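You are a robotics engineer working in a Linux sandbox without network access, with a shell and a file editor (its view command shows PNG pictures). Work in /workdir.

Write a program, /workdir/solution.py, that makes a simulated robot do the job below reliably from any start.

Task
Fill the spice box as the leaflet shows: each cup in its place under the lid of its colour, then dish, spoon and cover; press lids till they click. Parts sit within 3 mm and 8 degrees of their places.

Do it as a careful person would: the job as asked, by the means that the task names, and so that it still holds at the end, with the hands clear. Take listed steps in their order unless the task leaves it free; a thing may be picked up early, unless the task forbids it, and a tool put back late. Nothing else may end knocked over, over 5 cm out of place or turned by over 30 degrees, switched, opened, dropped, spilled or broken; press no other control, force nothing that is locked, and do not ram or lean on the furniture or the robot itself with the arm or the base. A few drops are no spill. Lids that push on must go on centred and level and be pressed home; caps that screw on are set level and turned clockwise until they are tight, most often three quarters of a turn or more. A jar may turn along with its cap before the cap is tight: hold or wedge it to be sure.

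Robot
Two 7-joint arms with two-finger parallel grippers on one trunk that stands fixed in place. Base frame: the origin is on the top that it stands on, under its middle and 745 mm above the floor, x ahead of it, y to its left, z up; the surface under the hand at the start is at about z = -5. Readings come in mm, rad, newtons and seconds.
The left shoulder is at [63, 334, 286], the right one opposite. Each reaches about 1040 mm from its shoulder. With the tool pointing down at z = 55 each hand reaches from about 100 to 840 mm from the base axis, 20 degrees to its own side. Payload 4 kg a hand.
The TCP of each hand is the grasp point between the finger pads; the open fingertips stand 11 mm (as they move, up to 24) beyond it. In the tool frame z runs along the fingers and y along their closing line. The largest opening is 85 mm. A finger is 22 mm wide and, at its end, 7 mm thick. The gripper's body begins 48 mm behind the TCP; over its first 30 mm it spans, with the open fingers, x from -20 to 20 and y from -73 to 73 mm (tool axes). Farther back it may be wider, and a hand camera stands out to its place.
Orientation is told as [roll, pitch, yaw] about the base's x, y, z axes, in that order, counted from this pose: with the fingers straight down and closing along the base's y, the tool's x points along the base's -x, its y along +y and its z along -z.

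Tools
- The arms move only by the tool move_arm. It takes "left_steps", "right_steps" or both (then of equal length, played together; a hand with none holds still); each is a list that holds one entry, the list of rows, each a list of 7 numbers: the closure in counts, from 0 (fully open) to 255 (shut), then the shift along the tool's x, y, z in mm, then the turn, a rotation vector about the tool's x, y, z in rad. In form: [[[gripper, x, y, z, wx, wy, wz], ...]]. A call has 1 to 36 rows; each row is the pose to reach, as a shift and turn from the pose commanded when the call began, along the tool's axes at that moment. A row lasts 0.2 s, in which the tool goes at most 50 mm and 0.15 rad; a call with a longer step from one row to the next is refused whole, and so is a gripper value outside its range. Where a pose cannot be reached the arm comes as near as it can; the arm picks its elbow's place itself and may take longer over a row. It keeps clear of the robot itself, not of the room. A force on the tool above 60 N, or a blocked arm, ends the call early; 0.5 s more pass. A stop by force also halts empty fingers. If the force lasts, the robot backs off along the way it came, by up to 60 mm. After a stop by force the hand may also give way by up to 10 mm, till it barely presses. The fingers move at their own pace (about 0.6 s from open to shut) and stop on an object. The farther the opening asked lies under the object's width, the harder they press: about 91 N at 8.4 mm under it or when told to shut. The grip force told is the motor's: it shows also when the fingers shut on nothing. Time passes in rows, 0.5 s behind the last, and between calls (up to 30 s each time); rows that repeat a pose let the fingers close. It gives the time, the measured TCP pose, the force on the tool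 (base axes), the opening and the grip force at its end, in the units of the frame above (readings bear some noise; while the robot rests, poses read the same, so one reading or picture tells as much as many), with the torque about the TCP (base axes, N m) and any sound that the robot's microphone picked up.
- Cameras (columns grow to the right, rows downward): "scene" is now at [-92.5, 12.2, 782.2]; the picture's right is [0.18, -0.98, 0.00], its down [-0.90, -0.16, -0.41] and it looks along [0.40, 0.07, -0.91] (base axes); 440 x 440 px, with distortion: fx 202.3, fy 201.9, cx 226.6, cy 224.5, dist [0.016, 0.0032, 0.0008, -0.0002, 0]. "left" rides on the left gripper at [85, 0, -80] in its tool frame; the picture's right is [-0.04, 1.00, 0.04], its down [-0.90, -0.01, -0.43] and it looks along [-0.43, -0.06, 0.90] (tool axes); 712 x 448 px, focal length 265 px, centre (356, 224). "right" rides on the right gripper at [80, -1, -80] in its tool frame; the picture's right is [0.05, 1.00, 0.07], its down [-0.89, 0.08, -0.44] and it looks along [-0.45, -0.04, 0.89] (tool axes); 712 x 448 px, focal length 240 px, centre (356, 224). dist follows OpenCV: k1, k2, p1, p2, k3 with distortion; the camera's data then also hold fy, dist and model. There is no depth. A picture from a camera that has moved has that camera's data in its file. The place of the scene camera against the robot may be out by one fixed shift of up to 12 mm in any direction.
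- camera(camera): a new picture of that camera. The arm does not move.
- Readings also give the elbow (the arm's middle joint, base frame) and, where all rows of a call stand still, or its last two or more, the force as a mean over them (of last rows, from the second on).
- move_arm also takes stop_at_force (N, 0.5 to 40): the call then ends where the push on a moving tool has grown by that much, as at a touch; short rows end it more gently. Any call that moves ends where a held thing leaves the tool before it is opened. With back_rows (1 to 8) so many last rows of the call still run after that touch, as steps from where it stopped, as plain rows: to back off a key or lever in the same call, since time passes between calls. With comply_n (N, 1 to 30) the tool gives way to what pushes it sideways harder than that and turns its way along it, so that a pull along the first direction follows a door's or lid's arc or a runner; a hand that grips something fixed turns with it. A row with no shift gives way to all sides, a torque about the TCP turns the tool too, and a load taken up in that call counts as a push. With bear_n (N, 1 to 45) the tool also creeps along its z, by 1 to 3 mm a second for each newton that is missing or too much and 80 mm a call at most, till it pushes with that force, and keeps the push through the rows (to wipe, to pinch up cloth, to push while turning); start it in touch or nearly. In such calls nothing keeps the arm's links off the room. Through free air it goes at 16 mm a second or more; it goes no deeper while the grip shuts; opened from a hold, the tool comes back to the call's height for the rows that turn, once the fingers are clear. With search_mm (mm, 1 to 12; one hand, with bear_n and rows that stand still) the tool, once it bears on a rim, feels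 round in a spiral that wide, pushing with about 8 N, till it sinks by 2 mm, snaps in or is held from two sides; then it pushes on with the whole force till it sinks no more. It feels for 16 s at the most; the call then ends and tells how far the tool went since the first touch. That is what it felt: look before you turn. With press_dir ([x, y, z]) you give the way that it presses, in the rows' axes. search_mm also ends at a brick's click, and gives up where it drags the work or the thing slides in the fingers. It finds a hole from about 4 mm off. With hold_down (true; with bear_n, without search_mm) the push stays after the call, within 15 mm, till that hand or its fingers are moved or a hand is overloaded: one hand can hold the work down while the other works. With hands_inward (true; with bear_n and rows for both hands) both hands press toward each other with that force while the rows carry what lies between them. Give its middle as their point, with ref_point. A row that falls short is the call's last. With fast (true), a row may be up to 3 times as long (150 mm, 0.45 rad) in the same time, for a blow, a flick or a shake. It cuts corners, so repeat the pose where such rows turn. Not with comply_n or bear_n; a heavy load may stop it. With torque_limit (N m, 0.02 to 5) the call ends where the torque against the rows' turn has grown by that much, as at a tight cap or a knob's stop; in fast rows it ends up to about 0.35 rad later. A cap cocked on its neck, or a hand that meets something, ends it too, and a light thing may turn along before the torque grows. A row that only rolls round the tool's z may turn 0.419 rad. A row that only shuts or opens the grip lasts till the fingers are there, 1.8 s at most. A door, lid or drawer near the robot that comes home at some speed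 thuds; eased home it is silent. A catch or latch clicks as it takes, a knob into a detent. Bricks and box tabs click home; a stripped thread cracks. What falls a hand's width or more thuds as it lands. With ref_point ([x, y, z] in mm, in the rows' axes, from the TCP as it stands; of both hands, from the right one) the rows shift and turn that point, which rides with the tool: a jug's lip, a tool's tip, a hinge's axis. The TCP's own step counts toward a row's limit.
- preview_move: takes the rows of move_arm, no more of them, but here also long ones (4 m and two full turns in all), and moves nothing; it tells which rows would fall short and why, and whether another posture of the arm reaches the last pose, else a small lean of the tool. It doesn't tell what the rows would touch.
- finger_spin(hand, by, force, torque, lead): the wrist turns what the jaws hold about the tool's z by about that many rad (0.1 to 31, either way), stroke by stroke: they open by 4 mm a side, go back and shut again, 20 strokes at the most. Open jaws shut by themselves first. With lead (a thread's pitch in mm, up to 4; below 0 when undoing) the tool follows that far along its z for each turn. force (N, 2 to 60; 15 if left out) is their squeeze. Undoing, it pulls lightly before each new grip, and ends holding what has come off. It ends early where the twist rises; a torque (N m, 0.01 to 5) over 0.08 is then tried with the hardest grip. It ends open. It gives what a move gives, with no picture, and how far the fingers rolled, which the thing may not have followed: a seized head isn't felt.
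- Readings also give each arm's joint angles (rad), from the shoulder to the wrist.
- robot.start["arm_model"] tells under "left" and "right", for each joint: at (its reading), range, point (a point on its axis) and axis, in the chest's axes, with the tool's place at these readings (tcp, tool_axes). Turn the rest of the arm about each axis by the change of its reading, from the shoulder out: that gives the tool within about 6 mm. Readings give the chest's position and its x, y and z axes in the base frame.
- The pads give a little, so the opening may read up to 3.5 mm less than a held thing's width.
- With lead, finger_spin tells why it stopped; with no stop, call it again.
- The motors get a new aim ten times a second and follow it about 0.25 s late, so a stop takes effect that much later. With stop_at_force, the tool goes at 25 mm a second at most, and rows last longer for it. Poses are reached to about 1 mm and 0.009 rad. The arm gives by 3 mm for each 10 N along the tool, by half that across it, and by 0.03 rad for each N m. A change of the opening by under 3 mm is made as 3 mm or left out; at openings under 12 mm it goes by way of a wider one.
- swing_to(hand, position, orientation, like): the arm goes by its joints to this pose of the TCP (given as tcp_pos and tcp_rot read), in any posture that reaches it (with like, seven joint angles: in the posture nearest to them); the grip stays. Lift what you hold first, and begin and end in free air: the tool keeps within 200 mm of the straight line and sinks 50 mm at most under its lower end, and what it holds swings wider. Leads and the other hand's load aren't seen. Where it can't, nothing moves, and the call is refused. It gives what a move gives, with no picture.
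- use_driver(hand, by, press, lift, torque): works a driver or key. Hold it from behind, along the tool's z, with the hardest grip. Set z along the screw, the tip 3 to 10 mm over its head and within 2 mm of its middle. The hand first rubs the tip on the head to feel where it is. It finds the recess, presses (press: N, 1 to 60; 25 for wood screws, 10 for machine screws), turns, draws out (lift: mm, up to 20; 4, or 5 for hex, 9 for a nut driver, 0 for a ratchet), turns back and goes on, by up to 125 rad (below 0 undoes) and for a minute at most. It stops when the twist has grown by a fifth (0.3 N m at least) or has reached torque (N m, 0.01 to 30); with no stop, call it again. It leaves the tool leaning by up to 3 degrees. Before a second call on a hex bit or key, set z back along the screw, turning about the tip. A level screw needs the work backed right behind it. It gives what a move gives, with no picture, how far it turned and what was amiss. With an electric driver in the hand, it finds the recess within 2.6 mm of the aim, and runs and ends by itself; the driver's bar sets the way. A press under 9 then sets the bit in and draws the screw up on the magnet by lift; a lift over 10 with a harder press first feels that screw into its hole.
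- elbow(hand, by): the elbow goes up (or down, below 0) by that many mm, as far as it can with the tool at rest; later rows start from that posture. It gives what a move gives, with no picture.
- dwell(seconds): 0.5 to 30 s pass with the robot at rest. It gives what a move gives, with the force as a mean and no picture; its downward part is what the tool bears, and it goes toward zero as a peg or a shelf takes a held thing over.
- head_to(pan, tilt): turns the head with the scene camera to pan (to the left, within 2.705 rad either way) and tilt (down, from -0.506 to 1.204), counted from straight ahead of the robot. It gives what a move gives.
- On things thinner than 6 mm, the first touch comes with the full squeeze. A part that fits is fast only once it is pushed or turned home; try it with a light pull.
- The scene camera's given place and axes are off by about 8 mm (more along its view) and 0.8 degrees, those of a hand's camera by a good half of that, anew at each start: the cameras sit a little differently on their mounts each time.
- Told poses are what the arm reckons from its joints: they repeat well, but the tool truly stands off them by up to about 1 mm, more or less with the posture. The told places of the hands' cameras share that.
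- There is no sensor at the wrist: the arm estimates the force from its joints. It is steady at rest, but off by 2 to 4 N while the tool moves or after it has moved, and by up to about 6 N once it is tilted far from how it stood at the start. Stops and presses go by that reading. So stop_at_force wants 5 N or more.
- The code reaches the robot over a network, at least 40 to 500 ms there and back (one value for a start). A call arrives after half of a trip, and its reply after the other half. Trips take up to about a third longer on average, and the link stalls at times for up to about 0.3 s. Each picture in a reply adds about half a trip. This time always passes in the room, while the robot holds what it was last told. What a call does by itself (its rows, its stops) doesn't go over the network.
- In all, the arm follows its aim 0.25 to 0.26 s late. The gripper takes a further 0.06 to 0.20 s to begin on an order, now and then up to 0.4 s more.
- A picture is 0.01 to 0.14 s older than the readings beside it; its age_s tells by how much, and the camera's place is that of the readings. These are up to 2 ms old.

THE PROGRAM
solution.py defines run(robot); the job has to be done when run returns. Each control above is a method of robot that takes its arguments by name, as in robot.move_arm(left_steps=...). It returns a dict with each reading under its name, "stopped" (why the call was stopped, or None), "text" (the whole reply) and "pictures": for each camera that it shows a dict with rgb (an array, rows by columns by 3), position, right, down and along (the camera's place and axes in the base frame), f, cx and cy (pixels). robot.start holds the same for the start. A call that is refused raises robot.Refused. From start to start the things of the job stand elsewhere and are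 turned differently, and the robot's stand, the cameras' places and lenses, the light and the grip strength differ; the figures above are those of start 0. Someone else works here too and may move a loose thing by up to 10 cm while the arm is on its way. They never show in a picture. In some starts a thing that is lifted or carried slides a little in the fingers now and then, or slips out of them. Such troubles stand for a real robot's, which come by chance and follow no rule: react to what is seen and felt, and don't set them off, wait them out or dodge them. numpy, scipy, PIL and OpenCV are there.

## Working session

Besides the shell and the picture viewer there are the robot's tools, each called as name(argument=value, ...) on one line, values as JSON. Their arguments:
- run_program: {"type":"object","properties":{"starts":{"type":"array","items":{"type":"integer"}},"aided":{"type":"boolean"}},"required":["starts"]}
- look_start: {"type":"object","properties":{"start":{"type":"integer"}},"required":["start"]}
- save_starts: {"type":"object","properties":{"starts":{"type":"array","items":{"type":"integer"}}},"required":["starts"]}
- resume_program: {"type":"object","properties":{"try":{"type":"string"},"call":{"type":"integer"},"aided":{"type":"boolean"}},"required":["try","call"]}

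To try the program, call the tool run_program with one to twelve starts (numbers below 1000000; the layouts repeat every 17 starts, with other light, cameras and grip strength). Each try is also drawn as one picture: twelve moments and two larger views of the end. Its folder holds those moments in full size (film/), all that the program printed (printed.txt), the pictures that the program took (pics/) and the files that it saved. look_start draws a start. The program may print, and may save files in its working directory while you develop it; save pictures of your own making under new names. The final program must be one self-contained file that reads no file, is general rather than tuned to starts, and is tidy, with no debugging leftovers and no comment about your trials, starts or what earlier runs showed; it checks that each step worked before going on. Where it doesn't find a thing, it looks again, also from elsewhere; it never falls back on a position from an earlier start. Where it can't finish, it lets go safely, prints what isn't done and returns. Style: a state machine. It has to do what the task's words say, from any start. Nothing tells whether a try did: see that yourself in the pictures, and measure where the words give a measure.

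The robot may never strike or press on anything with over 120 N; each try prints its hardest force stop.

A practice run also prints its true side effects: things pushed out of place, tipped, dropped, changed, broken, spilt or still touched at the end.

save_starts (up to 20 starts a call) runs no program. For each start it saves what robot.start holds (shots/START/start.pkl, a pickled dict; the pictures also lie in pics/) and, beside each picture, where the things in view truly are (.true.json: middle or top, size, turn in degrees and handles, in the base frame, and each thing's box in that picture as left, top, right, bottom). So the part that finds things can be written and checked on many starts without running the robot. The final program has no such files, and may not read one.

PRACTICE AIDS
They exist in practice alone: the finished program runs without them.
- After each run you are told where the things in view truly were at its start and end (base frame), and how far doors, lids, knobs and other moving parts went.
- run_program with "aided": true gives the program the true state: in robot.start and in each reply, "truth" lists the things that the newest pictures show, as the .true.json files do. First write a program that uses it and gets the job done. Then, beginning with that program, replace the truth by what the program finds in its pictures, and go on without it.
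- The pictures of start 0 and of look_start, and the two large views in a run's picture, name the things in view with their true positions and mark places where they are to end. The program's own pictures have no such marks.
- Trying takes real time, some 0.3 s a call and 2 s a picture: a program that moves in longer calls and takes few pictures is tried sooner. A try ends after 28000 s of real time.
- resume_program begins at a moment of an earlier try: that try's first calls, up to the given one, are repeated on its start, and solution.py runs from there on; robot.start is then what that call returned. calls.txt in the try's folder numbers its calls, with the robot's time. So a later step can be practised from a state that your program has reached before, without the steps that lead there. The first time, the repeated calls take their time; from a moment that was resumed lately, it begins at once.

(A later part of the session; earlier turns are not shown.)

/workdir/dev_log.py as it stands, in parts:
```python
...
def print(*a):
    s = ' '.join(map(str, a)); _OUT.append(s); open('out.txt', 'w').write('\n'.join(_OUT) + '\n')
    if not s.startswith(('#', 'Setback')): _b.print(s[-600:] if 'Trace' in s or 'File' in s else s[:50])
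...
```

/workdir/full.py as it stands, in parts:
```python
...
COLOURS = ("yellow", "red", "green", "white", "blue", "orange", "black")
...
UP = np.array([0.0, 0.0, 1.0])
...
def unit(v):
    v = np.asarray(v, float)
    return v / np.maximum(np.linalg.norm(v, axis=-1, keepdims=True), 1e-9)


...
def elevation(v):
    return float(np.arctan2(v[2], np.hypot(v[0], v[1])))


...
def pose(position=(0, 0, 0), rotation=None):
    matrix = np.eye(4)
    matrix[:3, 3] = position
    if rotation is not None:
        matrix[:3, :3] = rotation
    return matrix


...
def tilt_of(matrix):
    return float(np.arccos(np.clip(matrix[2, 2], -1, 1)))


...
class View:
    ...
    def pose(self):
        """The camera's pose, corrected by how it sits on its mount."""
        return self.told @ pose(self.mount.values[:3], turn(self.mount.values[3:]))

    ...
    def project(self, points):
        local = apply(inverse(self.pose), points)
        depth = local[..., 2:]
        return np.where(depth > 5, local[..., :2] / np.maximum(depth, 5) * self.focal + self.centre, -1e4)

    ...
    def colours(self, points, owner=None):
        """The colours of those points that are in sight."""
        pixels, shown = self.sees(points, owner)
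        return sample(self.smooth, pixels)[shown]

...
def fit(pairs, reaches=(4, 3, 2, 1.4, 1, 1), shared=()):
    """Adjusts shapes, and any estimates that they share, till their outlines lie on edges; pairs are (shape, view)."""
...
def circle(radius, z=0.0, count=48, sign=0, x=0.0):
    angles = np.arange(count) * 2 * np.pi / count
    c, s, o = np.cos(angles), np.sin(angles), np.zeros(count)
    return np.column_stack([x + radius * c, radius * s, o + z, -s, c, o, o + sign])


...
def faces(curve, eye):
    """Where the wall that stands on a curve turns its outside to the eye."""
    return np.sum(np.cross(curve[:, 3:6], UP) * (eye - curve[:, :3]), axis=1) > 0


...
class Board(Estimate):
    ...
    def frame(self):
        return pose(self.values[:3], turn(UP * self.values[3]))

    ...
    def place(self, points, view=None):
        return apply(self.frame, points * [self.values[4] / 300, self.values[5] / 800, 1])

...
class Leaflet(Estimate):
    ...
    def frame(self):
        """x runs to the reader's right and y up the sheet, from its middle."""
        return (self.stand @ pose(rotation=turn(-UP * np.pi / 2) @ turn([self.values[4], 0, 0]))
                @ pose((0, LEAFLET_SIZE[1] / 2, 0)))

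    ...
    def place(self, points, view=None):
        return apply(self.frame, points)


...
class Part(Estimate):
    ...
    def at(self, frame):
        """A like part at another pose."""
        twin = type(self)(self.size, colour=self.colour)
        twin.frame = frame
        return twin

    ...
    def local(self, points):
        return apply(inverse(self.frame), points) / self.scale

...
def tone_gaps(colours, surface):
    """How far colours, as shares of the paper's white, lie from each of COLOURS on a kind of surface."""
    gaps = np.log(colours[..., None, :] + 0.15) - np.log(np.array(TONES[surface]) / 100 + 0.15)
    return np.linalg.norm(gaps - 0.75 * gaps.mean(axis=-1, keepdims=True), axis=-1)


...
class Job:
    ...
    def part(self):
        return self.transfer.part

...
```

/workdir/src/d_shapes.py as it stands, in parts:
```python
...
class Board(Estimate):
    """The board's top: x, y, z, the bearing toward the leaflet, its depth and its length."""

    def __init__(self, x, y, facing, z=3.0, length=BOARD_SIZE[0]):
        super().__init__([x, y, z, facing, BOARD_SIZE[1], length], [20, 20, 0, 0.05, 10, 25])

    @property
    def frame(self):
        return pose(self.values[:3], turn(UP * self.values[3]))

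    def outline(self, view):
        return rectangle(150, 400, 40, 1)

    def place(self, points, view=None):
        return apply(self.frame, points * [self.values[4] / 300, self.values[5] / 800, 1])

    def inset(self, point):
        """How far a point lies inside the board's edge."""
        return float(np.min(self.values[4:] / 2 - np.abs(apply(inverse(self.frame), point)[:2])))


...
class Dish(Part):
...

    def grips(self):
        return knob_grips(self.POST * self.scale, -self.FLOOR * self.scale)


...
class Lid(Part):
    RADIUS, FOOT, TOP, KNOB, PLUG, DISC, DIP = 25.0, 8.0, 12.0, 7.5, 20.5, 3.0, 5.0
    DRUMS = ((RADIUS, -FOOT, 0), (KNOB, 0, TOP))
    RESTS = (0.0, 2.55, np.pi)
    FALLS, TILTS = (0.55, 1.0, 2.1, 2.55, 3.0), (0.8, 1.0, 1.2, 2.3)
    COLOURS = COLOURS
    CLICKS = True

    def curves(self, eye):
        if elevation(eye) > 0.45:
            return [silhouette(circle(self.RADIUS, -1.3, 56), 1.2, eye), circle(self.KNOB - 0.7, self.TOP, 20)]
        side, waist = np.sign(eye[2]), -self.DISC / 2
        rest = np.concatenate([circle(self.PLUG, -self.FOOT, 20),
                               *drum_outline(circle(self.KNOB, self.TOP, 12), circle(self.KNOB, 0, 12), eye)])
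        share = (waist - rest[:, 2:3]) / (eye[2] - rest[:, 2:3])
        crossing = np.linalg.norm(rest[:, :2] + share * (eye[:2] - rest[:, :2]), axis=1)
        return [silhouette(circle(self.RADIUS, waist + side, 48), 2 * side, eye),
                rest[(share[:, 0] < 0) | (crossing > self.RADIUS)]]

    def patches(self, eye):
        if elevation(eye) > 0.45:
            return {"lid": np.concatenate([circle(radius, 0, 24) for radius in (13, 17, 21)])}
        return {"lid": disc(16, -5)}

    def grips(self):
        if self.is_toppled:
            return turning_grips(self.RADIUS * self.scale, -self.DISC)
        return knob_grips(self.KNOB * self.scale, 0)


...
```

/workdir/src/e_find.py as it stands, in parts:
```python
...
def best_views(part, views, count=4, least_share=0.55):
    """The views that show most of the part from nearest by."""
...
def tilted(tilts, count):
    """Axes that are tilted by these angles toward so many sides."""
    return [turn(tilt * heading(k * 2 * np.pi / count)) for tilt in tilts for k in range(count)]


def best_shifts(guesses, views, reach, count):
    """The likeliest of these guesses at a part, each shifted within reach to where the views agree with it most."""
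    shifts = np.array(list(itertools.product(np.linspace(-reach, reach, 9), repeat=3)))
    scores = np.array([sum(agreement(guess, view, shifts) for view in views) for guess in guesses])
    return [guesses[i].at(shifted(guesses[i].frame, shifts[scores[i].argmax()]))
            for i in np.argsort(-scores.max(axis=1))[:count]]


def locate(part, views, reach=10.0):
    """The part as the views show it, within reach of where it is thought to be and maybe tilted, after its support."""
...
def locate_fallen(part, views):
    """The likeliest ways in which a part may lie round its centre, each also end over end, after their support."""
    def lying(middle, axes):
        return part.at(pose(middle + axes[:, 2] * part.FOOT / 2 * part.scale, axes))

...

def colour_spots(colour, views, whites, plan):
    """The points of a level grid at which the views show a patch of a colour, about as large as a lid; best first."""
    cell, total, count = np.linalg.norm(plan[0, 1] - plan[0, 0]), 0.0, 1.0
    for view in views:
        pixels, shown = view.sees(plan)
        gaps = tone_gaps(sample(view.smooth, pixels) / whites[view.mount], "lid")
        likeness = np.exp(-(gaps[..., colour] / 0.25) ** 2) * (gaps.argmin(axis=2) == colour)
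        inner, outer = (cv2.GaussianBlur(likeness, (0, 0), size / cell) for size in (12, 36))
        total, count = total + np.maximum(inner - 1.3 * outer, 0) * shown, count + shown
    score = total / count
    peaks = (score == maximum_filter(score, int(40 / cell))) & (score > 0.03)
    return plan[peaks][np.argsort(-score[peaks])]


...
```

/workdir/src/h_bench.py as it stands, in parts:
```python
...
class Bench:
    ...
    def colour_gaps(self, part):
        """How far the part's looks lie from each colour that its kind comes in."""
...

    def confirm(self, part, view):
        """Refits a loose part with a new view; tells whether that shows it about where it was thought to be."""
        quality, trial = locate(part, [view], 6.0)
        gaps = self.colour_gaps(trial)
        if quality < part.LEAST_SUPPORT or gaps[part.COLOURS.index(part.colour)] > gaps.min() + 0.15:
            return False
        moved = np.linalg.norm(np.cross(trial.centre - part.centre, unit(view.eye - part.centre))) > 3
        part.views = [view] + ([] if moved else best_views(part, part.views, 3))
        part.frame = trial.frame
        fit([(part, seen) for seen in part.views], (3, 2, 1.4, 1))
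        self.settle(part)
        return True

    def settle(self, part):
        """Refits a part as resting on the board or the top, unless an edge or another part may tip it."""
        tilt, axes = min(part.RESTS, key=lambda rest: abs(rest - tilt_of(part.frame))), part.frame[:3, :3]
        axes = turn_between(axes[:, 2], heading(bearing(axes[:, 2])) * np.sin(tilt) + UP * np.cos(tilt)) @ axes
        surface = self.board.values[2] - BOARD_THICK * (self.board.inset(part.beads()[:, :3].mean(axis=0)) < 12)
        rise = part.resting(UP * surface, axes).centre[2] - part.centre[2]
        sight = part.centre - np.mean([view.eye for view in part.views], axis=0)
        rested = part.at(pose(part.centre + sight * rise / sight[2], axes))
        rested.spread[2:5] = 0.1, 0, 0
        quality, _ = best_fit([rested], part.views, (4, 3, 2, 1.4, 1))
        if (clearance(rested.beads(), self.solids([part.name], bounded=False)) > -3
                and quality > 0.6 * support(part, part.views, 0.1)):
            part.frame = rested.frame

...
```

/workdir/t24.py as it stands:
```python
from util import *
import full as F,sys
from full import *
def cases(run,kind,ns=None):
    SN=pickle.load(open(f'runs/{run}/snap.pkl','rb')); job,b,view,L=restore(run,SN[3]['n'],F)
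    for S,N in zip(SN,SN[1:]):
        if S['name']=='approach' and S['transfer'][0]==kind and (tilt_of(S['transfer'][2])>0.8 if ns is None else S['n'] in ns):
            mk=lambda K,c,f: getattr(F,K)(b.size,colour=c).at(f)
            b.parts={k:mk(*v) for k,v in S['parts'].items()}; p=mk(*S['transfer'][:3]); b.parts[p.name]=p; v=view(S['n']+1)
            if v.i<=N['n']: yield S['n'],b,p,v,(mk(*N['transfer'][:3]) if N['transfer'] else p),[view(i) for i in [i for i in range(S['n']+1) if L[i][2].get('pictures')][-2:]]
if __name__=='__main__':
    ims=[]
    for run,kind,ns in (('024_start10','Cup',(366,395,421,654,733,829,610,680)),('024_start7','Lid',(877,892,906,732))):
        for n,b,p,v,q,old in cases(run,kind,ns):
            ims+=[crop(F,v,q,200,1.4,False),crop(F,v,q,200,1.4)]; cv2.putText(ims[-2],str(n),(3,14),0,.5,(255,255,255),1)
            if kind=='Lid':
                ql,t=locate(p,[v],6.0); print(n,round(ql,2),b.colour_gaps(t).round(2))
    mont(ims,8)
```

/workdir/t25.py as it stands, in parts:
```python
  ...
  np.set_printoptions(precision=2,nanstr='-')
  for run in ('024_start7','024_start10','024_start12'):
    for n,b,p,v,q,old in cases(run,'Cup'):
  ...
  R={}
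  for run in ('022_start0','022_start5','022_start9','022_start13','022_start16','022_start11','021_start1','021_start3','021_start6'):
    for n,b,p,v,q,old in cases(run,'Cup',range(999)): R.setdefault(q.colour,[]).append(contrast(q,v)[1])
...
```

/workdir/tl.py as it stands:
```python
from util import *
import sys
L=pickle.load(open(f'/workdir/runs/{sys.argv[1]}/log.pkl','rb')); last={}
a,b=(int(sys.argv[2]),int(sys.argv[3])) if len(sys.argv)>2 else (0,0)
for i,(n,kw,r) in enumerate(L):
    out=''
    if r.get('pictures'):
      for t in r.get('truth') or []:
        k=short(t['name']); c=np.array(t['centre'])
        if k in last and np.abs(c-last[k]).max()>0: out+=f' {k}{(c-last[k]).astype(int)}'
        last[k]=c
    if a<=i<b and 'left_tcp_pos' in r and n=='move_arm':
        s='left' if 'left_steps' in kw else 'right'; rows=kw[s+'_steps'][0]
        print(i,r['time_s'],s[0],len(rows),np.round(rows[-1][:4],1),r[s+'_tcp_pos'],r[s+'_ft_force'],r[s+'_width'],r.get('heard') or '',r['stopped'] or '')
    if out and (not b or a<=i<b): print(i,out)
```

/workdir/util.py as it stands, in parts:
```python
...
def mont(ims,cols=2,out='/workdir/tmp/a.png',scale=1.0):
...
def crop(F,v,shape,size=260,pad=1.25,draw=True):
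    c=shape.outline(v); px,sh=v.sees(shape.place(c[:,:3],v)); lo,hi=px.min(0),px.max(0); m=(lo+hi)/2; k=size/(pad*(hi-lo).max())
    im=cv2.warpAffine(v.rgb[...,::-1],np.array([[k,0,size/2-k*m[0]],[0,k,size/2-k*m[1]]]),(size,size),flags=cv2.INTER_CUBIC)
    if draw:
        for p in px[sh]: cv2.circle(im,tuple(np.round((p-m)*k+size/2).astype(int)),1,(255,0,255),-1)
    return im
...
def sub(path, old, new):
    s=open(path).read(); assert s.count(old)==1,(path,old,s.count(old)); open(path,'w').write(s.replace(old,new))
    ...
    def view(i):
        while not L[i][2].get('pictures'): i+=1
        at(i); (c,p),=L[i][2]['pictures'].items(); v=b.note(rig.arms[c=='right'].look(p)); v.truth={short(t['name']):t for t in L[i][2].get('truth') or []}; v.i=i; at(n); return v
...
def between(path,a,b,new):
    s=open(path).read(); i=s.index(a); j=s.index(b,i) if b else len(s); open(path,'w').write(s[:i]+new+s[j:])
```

View /workdir/tmp/a.png

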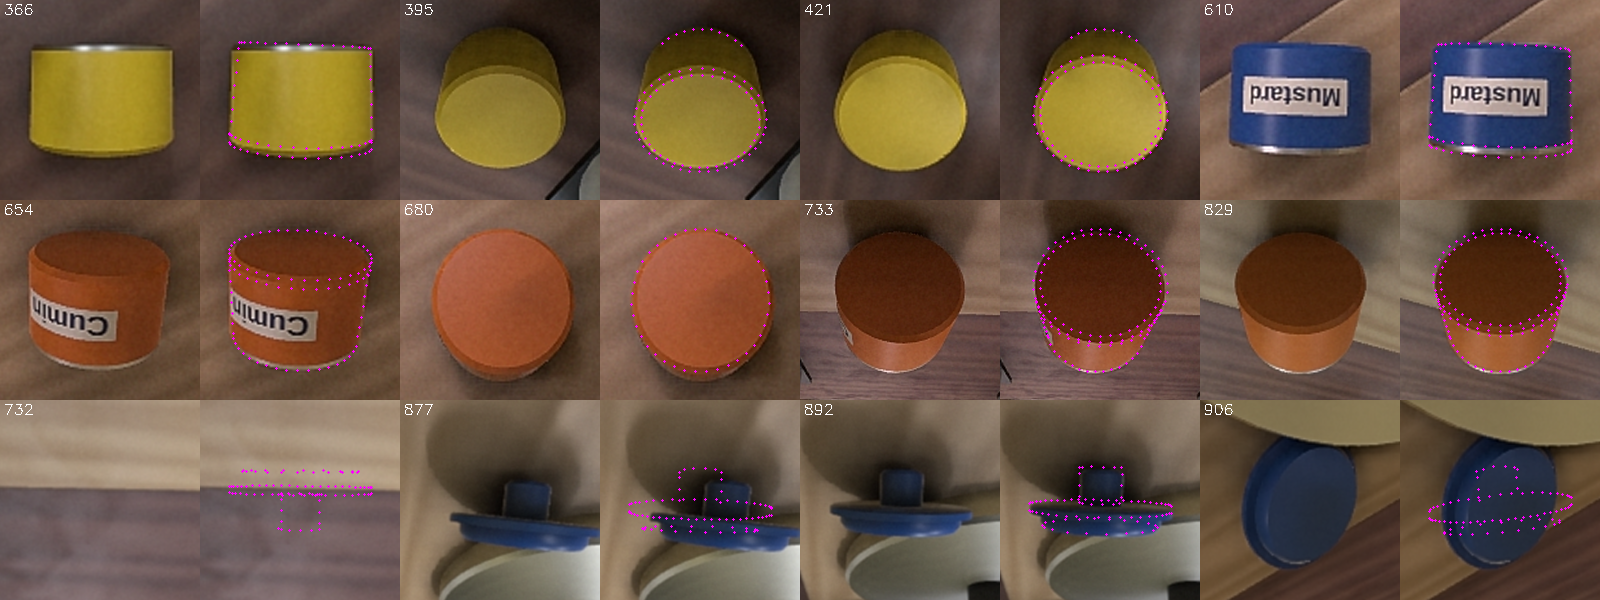

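```bash
cd /workdir && cat > t26.py <<'E'
from t24 import *
def other_end(c): return c.at(pose(c.place(-UP*c.FOOT),c.frame[:3,:3]*[1,-1,-1]))
def unlike(b,c,v):
    eye=c.local(v.eye); out=[]; k=COLOURS.index(c.colour); band=circle(24.7,-1.5)
    for pts in (band[faces(band,eye*[0.35,0.35,1])&(abs(elevation(eye))<0.9)],circle(23.4,-0.5)[:48*(elevation(eye)>0.3)],circle(12,0)[:48*(elevation(eye)>0.3)]):
        col=v.colours(c.place(pts[:,:3]),c)/b.whites[v.mount] if len(pts) else []
        out.append(np.minimum(tone_gaps(col,'lid'),tone_gaps(col,'wall'))[:,k].mean() if len(col)>5 else np.nan)
    return np.array(out)
np.set_printoptions(precision=2,nanstr='-'); ims=[]
for run in ('024_start7','024_start10','024_start12','023_start7','023_start10','023_start12'):
    for n,b,p,v,q,old in list(cases(run,'Cup'))+(list(cases(run,'Cup',(395,421))) if run=='024_start10' else []):
        print(run[:3],run[9:],n,q.colour[:3],round(np.degrees(tilt_of(q.frame))),*[f'{unlike(b,q,w)}{unlike(b,other_end(q),w)}'.replace('0.','.').replace('  ',' ').replace('  ',' ') for w in [v]])
        ims.append(crop(F,v,q,130,1.3,False)); cv2.putText(ims[-1],f'{run[2]}.{run[9:]} {n}',(3,12),0,.4,(255,255,255),1)
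        c=v.project(q.place(np.array([[0,0,0.],[0,0,-17]]))); d=unit(c[0]-c[1]); cv2.arrowedLine(ims[-1],(65,65),tuple((65+25*d).astype(int)),(255,0,255),1)
R={}
for run in ('022_start0','022_start5','022_start9','022_start13','022_start16','022_start11','021_start1','021_start3','021_start6'):
    for n,b,p,v,q,old in cases(run,'Cup',range(999)):
        u=unlike(b,q,v); R.setdefault(q.colour,[]).append(u[1:])
for k in R: print(k,np.sort(np.array(R[k])[:,0]),np.sort(np.array(R[k])[:,1]))
mont(ims,11)
E
python t26.py
```

```text
024 7 323 yel 90 [.36 - -][.25 - -]
024 7 375 red 180 [.19 - -][.17 .25 .18]
024 7 396 red 90 [.62 .35 .23][ - - -]
024 7 432 gre 90 [ - - -][.31 - -]
024 7 461 gre 90 [.39 .29 .27][.14 - -]
024 10 335 yel 180 [.25 - -][.12 .22 .12]
024 10 366 yel 90 [.12 - -][.44 - -]
024 10 446 yel 180 [ - - -][ - .14 .06]
024 10 468 yel 90 [.45 - -][.15 - -]
024 10 584 blu 90 [.38 - -][.13 - -]
024 10 610 blu 90 [.37 - -][.09 - -]
024 10 654 ora 90 [.09 .17 .1 ][.57 - -]
024 10 680 ora 160 [ - - -][ - .21 .23]
024 10 689 ora 163 [ - - -][ - .2 .11]
024 10 696 ora 180 [ - - -][ - .1 .09]
024 10 702 ora 180 [ - - -][ - .18 .24]
024 10 733 ora 90 [ - .16 .08][ - - -]
024 10 801 ora 180 [ - - -][ - .12 .07]
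024 10 829 ora 90 [.07 .2 .09][ - - -]
024 10 395 yel 0 [.11 .21 .16][ - - -]
024 10 421 yel 0 [ - .13 .17][ - - -]
024 12 401 red 90 [.5 - -][.1 - -]
024 12 439 gre 90 [.37 .31 .25][.3 - -]
024 12 518 ora 90 [ - .46 .39][ - - -]
024 12 557 bla 180 [ - - -][ - .06 .15]
024 12 680 bla 90 [.32 .12 .14][.11 - -]
023 7 321 yel 91 [.43 - -][.26 - -]
023 7 327 yel 91 [.38 - -][.24 - -]
023 7 333 yel 91 [.42 - -][.23 - -]
023 7 339 yel 91 [.41 - -][.26 - -]
023 7 345 yel 91 [.44 - -][.25 - -]
023 7 390 red 179 [.25 - -][.16 .2 .16]
023 7 397 red 177 [.34 - -][.28 .23 .26]
023 7 403 red 177 [.34 - -][.3 .26 .25]
023 7 409 red 177 [.33 - -][.3 .26 .23]
023 7 415 red 177 [.33 - -][.27 .24 .22]
023 7 421 red 177 [.33 - -][.31 .26 .23]
023 7 427 red 177 [.33 - -][.27 .23 .24]
023 7 433 red 177 [.34 - -][.32 .26 .27]
023 7 439 red 177 [.33 - -][.29 .24 .26]
023 7 445 red 177 [.34 - -][.29 .24 .26]
023 7 451 red 177 [.33 - -][.29 .24 .25]
023 7 457 red 177 [.34 - -][.27 .24 .24]
023 7 463 red 177 [.33 - -][.28 .24 .25]
023 7 469 red 177 [.33 - -][.3 .24 .26]
023 7 475 red 177 [.33 - -][.28 .23 .25]
023 10 206 yel 179 [.25 - -][.12 .18 .08]
023 10 212 yel 179 [.24 - -][.14 .19 .09]
023 10 218 yel 179 [.22 - -][.13 .19 .09]
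023 10 224 yel 179 [.26 - -][.12 .2 .15]
023 10 230 yel 179 [.25 - -][.14 .21 .14]
023 10 236 yel 179 [.25 - -][.14 .19 .08]
023 10 242 yel 179 [.22 - -][.13 .19 .08]
023 10 248 yel 179 [.24 - -][.14 .2 .12]
023 10 254 yel 179 [.25 - -][.11 .21 .15]
023 10 260 yel 179 [.31 - -][.14 .21 .13]
023 10 266 yel 179 [.23 - -][.12 .2 .14]
023 10 272 yel 179 [.24 - -][.13 .2 .14]
023 10 278 yel 179 [.22 - -][.12 .18 .1 ]
023 10 284 yel 179 [.22 - -][.1 .2 .15]
023 10 290 yel 179 [.22 - -][.13 .21 .15]
023 12 354 yel 92 [ - .34 .17][ - - -]
023 12 361 yel 92 [ - .34 .17][ - - -]
023 12 367 yel 78 [ - .28 .18][ - - -]
023 12 373 yel 74 [ - .35 .18][ - - -]
023 12 379 yel 69 [ - .34 .16][ - - -]
023 12 385 yel 79 [ - .36 .17][ - - -]
023 12 391 yel 78 [ - .26 .17][ - - -]
023 12 397 yel 75 [ - .37 .17][ - - -]
023 12 403 yel 70 [ - .34 .17][ - - -]
023 12 409 yel 65 [ - .35 .16][ - - -]
023 12 415 yel 65 [.15 - -][.39 - -]
023 12 471 yel 93 [.22 - -][.09 - -]
023 12 513 yel 177 [.33 - -][.42 .15 .25]
yellow [0.45 0.5  0.52 0.55 0.57 0.57 0.6  0.61 0.61 0.62 0.64 0.73] [0.13 0.14 0.15 0.16 0.17 0.17 0.18 0.19 0.19 0.23 0.24 0.56]
red [0.57 0.62 0.63 0.64 0.64 0.66 0.66 0.67 0.7  0.81 0.84] [0.07 0.1  0.1  0.11 0.13 0.14 0.14 0.14 0.18 0.22 0.23]
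green [0.36 0.37 0.37 0.39 0.4  0.42 0.44 0.44 0.44 0.45 0.48 0.48 0.49] [0.31 0.32 0.32 0.32 0.33 0.33 0.33 0.33 0.34 0.35 0.36 0.36 0.4 ]
white [0.06 0.07 0.07 0.08 0.08 0.09 0.09 0.1  0.12] [0.12 0.12 0.12 0.13 0.14 0.15 0.16 0.16 0.17]
blue [0.34 0.37 0.4  0.4  0.47 0.47 0.48 0.52 0.56] [0.2  0.21 0.21 0.23 0.24 0.25 0.25 0.26 0.28]
orange [0.66 0.66 0.71 0.74 0.74 0.75 0.76 0.76 0.77 0.78 0.8  0.88 0.89] [0.44 0.44 0.44 0.47 0.47 0.49 0.49 0.49 0.49 0.5  0.5  0.5  0.51]
black [0.27 0.3  0.33 0.33 0.35 0.35 0.38 0.38 0.38 0.44 0.48] [0.03 0.03 0.04 0.04 0.05 0.06 0.06 0.06 0.1  0.1  0.12]
```

View /workdir/tmp/a.png

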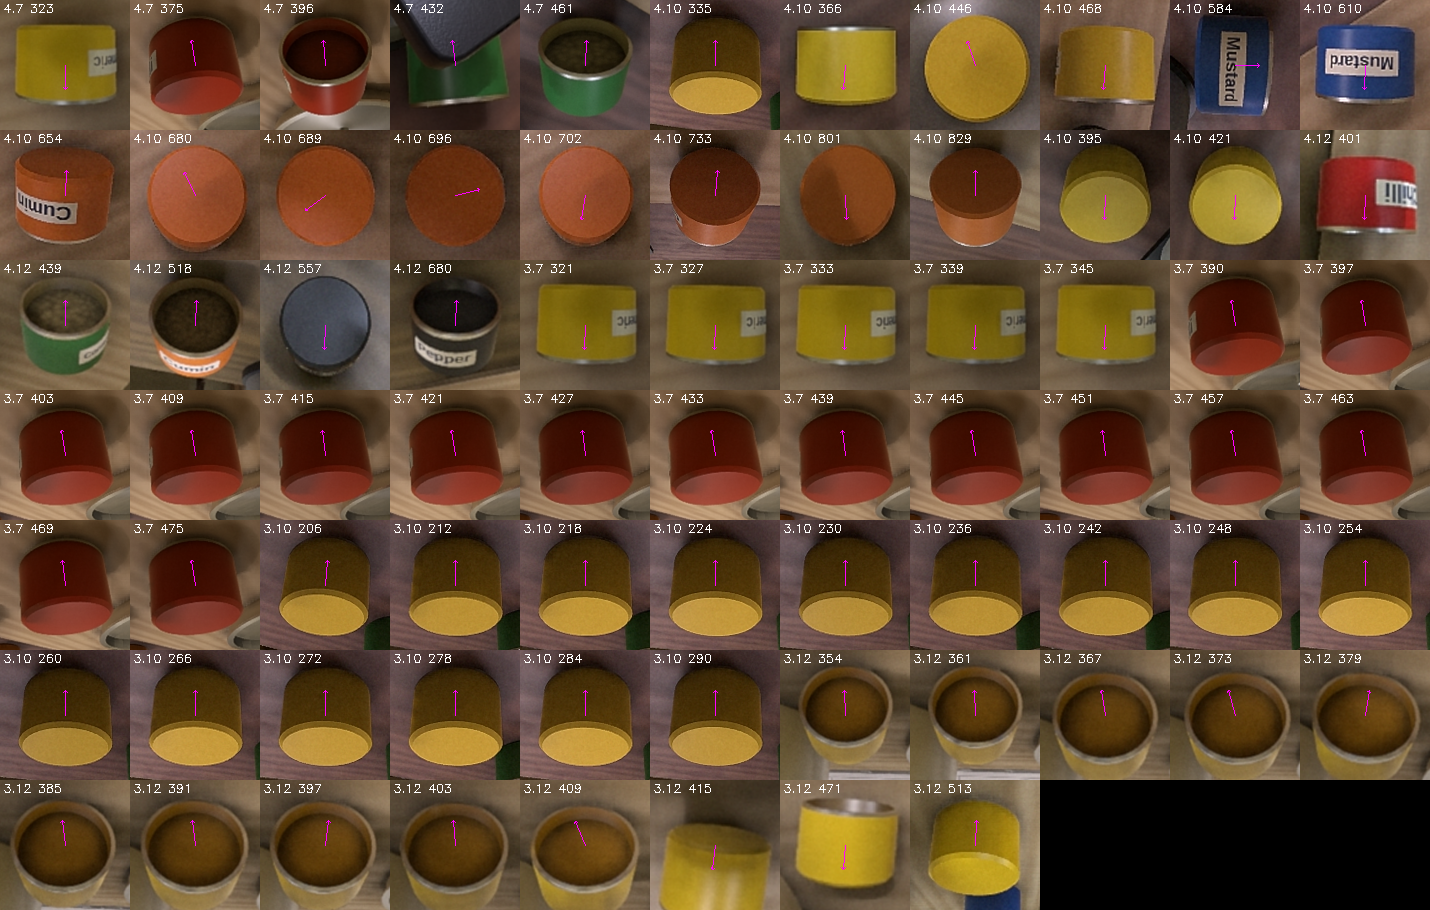

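```bash
cd /workdir && cat > t26.py <<'E'
from t24 import *
def other_end(c): return c.at(pose(c.place(-UP*c.FOOT),c.frame[:3,:3]*[1,-1,-1]))
def unlike(b,c,v):
    eye=c.local(v.eye); out=[]; k=COLOURS.index(c.colour); band=circle(24.7,-1.5); e=elevation(eye)
    for i,pts in enumerate((band[faces(band,eye*[0.35,0.35,1])&(abs(e)<0.9)],circle(23.6,-0.4)[:48*(e>0.3)],circle(12,0)[:48*(e>0.3)])):
        col=v.colours(c.place(pts[:,:3]),c)/b.whites[v.mount] if len(pts) else []
        if len(col)<=5: out.append(np.nan); continue
        g=np.minimum(tone_gaps(col,'lid'),tone_gaps(col,'wall'))
        out.append((g[:,k]-(g[:,3] if i<2 else tone_gaps(col,'spice')[:,k])).mean())
    return np.array(out)
np.set_printoptions(precision=2,nanstr='-'); last=None
for run in ('024_start7','024_start10','024_start12','023_start12'):
    for n,b,p,v,q,old in list(cases(run,'Cup'))+(list(cases(run,'Cup',(395,421))) if run=='024_start10' else []):
        u,w=unlike(b,q,v),unlike(b,other_end(q),v)
        if 361<n<409 and run[2]=='3': continue
        print(run[2],run[9:],n,q.colour[:3],f'{u}{w}'.replace('0.','.').replace('  ',' ').replace('  ',' '),round(np.nansum(u)-np.nansum(w),2))
R={}
for run in ('022_start0','022_start5','022_start9','022_start13','022_start16','022_start11','021_start1','021_start3','021_start6','022_start2','022_start4','022_start7','022_start10','022_start12','022_start14'):
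    for n,b,p,v,q,old in cases(run,'Cup',range(999)):
        R.setdefault(q.colour,[]).append(np.nansum(unlike(b,q,v))-np.nansum(unlike(b,other_end(q),v)))
for k in R: print(k,np.sort(R[k])[:8])
E
python t26.py
```

```text
4 7 323 yel [.16 - -][-.57  -  -] 0.73
4 7 375 red [-.28  -  -][-.54 -.21 -. ] 0.48
4 7 396 red [ .49 .12 -.09][ - - -] 0.52
4 7 432 gre [ - - -][.18 - -] -0.18
4 7 461 gre [ .32 .02 -.14][-.08  -  -] 0.28
4 10 335 yel [-.22  -  -][-.52 -.22 -.11] 0.63
4 10 366 yel [-.49  -  -][.19 - -] -0.68
4 10 446 yel [ - - -][ - -.43 -.08] 0.51
4 10 468 yel [.32 - -][-.39  -  -] 0.71
4 10 584 blu [.27 - -][-.46  -  -] 0.73
4 10 610 blu [.28 - -][-.52  -  -] 0.8
4 10 654 ora [-.58 -.33 -.35][.43 - -] -1.69
4 10 680 ora [ - - -][ - -.24 -.11] 0.35
4 10 689 ora [ - - -][ - -.18 -.41] 0.59
4 10 696 ora [ - - -][ - -.46 -.48] 0.94
4 10 702 ora [ - - -][ - -.32 -.11] 0.43
4 10 733 ora [ - -.35 -.44][ - - -] -0.79
4 10 801 ora [ - - -][ - -.41 -.5 ] 0.91
4 10 829 ora [-.59 -.27 -.5 ][ - - -] -1.35
4 10 395 yel [-.51 -.28 -.1 ][ - - -] -0.9
4 10 421 yel [ - -.46 -.12][ - - -] -0.58
4 12 401 red [.33 - -][-.52  -  -] 0.85
4 12 439 gre [.25 .19 .04][.18 - -] 0.3
4 12 518 ora [ - .23 .02][ - - -] 0.26
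4 12 557 bla [ - - -][ - -.11 -.12] 0.23
4 12 680 bla [ .2 -.12 .04][-.11  -  -] 0.23
3 12 354 yel [ - .17 -.08][ - - -] 0.09
3 12 361 yel [ - .17 -.07][ - - -] 0.1
3 12 409 yel [ - .1 -.06][ - - -] 0.04
3 12 415 yel [-.51  -  -][.18 - -] -0.69
3 12 471 yel [-.09  -  -][-.57  -  -] 0.47
3 12 513 yel [.11 - -][-.62 -.46 -.01] 1.2
yellow [0.26 0.35 0.42 0.47 0.5  0.51 0.56 0.58]
red [0.3  0.5  0.57 0.59 0.62 0.64 0.66 0.66]
green [0.27 0.41 0.44 0.49 0.51 0.53 0.55 0.55]
white [0.04 0.04 0.05 0.06 0.08 0.08 0.08 0.08]
blue [0.44 0.45 0.46 0.46 0.48 0.49 0.49 0.5 ]
orange [0.94 0.95 0.97 1.   1.   1.03 1.05 1.09]
black [0.16 0.17 0.19 0.2  0.2  0.21 0.24 0.25]
```

```bash
cd /workdir && python - <<'E'
from util import *
sub('src/d_shapes.py','''    @property
    def middle(self):''','''    def end_over_end(self):
        return self.at(pose(self.place(-UP * self.FOOT), self.frame[:3, :3] * [1, -1, -1]))

    @property
    def middle(self):''')
sub('src/d_shapes.py','(0.8, 1.0, 1.2, 2.3)','(0.8, 1.0, 1.2, 1.35, 2.42)')
sub('src/d_shapes.py','''    def grips(self):
        """Pinches''','''    def mouth(self, eye):
        """What the eye sees of the steel rim and of the spice, by kind of surface."""
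        band = circle(self.RADIUS - 0.3, -self.BAND / 2)
        flank = [("steel", band[faces(band, eye * [0.35, 0.35, 1])])] * (abs(elevation(eye)) < 0.9)
        return flank + [("steel", circle(self.INNER + 1.1, -0.4)), ("spice", circle(12))] * (elevation(eye) > 0.3)

    def grips(self):
        """Pinches''')
between('src/e_find.py','    def lying(middle, axes):','def colour_spots','''    guesses = [part.at(pose(part.centre + axes[:, 2] * part.FOOT / 2, axes)) for axes in tilted(part.FALLS, 16)]
    trials = best_shifts(guesses, views, 16, 4)
    for trial in trials:
        fit([(trial, view) for view in views], (6, 5, 4, 3, 2))
    return [locate(way, views, 2.0) for trial in trials for way in (trial.at(trial.frame), trial.end_over_end())]


''')
between('src/h_bench.py','    def confirm(self, part, view):','    def settle(','''    def mouth_likeness(self, cup, view):
        """How much more the end that is taken for a cup's mouth looks like steel and spice than like its paint."""
        own, likeness = COLOURS.index(cup.colour), 0.0
        for surface, patch in cup.mouth(cup.local(view.eye)):
            colours = view.colours(cup.place(patch[:, :3]), cup) / self.whites[view.mount]
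            if len(colours) > 5:
                paints = np.minimum(tone_gaps(colours, "lid"), tone_gaps(colours, "wall"))
                bare = paints[:, COLOURS.index("white")] if surface == "steel" else tone_gaps(colours, surface)[:, own]
                likeness += np.mean(paints[:, own] - bare)
        return likeness

    def confirm(self, part, view):
        """Refits a loose part with a new view; tells whether that shows it about where it was thought to be."""
        quality, trial = locate(part, [view], 6.0)
        gaps, leeway = self.colour_gaps(trial), 0.3 if part.is_toppled else 0.15
        if quality < 0.9 * part.LEAST_SUPPORT or gaps[part.COLOURS.index(part.colour)] > gaps.min() + leeway:
            return False
        moved = np.linalg.norm(np.cross(trial.centre - part.centre, unit(view.eye - part.centre))) > 3
        part.views = [view] + ([] if moved else best_views(part, part.views, 3))
        part.frame = trial.frame
        fit([(part, seen) for seen in part.views], (3, 2, 1.4, 1))
        self.settle(part)
        if isinstance(part, Cup):
            reverse = part.end_over_end()
            if self.mouth_likeness(reverse, view) > self.mouth_likeness(part, view) + 0.1:
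                part.frame = reverse.frame
        return True

''')
E
sh build.sh; cat rt.py; python tl.py 024_start12 1270 1300 | cut -c1-170 | tail -32; tail -12 runs/024_start12/out.txt | cut -c1-200
```

```text
from util import *
import full as F, sys
np.set_printoptions(precision=1)
def why(job,arm,goal):
    P=job.pilot; hand=np.concatenate([arm.hand_beads(arm.opening),arm.load]); sol=P.solids(arm,other_at_home=False)
    print('from',arm.to_polar(arm.aim),'to',arm.to_polar(goal),'ends',P.margin(arm,[arm.aim],hand,sol),P.margin(arm,[goal],hand,sol),'twist',arm.twist)
    m=P.margin
    def mm(a,tools,h,s):
        r=m(a,tools,h,s)
        if len(tools)>2:
            k=int(np.argmin([m(a,[t],h,s) for t in tools])); B=P.body(a,tools[k],h); j=int(np.argmin([F.clearance(B,[x]) for x in s])); i=np.argmin(s[j].distance(B[:,:3])-B[:,3])
            print('  margin',round(r,1),k,len(tools),type(s[j]).__name__,j-len(s),getattr(s[j],'a',''),'bead',B[i])
        return r
    P.margin=mm; r=P.route(arm,goal); P.margin=m; print('route',r and len(r))
run,n,name=sys.argv[1],int(sys.argv[2]),sys.argv[3]
job,b,view,L=restore(run,n,F,name); t=job.transfer
if name=='carry': why(job,t.arm,job.planner.overlook(t.put,job.part.at(t.put@job.hold.frame)))
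else: t.arm.opening=t.grip.opening; why(job,t.arm,F.backed_off(t.pick,F.HOVER))
for x in L[n+1:n+3]: print(x[0],x[2].get('text','')[:200] if x[0]=='preview_move' else '')
1271 2918.0 r 11 [  0.   32.2 -83.6  22. ] [165.5, 194.8, 174.6] [-0.3, 0.6, -1.3] 85.2  
1274 2921.6 r 9 [ 0.  14.4 72.  10.2] [218.4, 245.8, 173.4] [0.1, 0.5, -1.9] 85.2  
1277 2927.0 r 3 [  0.    0.9 -17.6  -0.4] [209.7, 231.2, 174.6] [0.0, 1.8, -2.1] 85.2  
1280 2930.7 r 9 [  0.   17.3 -71.8  12.2] [155.5, 179.3, 174.5] [0.1, 0.9, -1.8] 85.2  
1283 2936.9 r 9 [ 0.  32.6 80.7 22.6] [205.7, 254.1, 174.6] [-1.4, 1.2, -1.5] 85.2  
1286 2941.2 r 12 [  0.   17.1 -71.4  12.1] [151.5, 203.0, 173.9] [0.1, -0.1, -1.0] 85.2  
1289 2951.9 r 21 [   0.  -447.8  -61.7 -431.2] [404.4, -359.7, 273.1] [-1.0, -0.7, -1.3] 85.2  
1290 2954.9 r 11 [   0.  -174.2  167.4 -104.1] [240.6, -558.1, 326.6] [-0.2, -0.4, -2.4] 85.2  
1292 2957.6 l 2 [0. 0. 0. 0.] [314.7, 468.8, 329.8] [1.4, -0.8, 0.1] 84.9  
1294 2962.6 l 2 [0. 0. 0. 0.] [314.7, 468.8, 329.8] [1.5, -1.0, 0.1] 84.9  
1296 2967.9 r 2 [0. 0. 0. 0.] [240.7, -558.0, 326.4] [-0.1, -0.4, -2.6] 85.2  
Setback in approach: the left arm finds no way to the black lid
#1290 2958s recover 
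#1292 2958s choose black lid left risk 0.0 w 47.9 drop 0 cost 22.9 RELAY
#1292 2958s approach  sup 0.44
Setback in approach: the left arm finds no way to the black lid
#1292 2963s recover 
#1294 2963s choose black lid right risk 0.0 w 47.9 drop 0 cost 23.7 RELAY
#1294 2963s approach  sup 0.44
Setback in approach: the right arm finds no way to the black lid
#1294 2968s recover 
#1296 2968s choose 
Not fitted: black lid, dish, spoon, cover.
```

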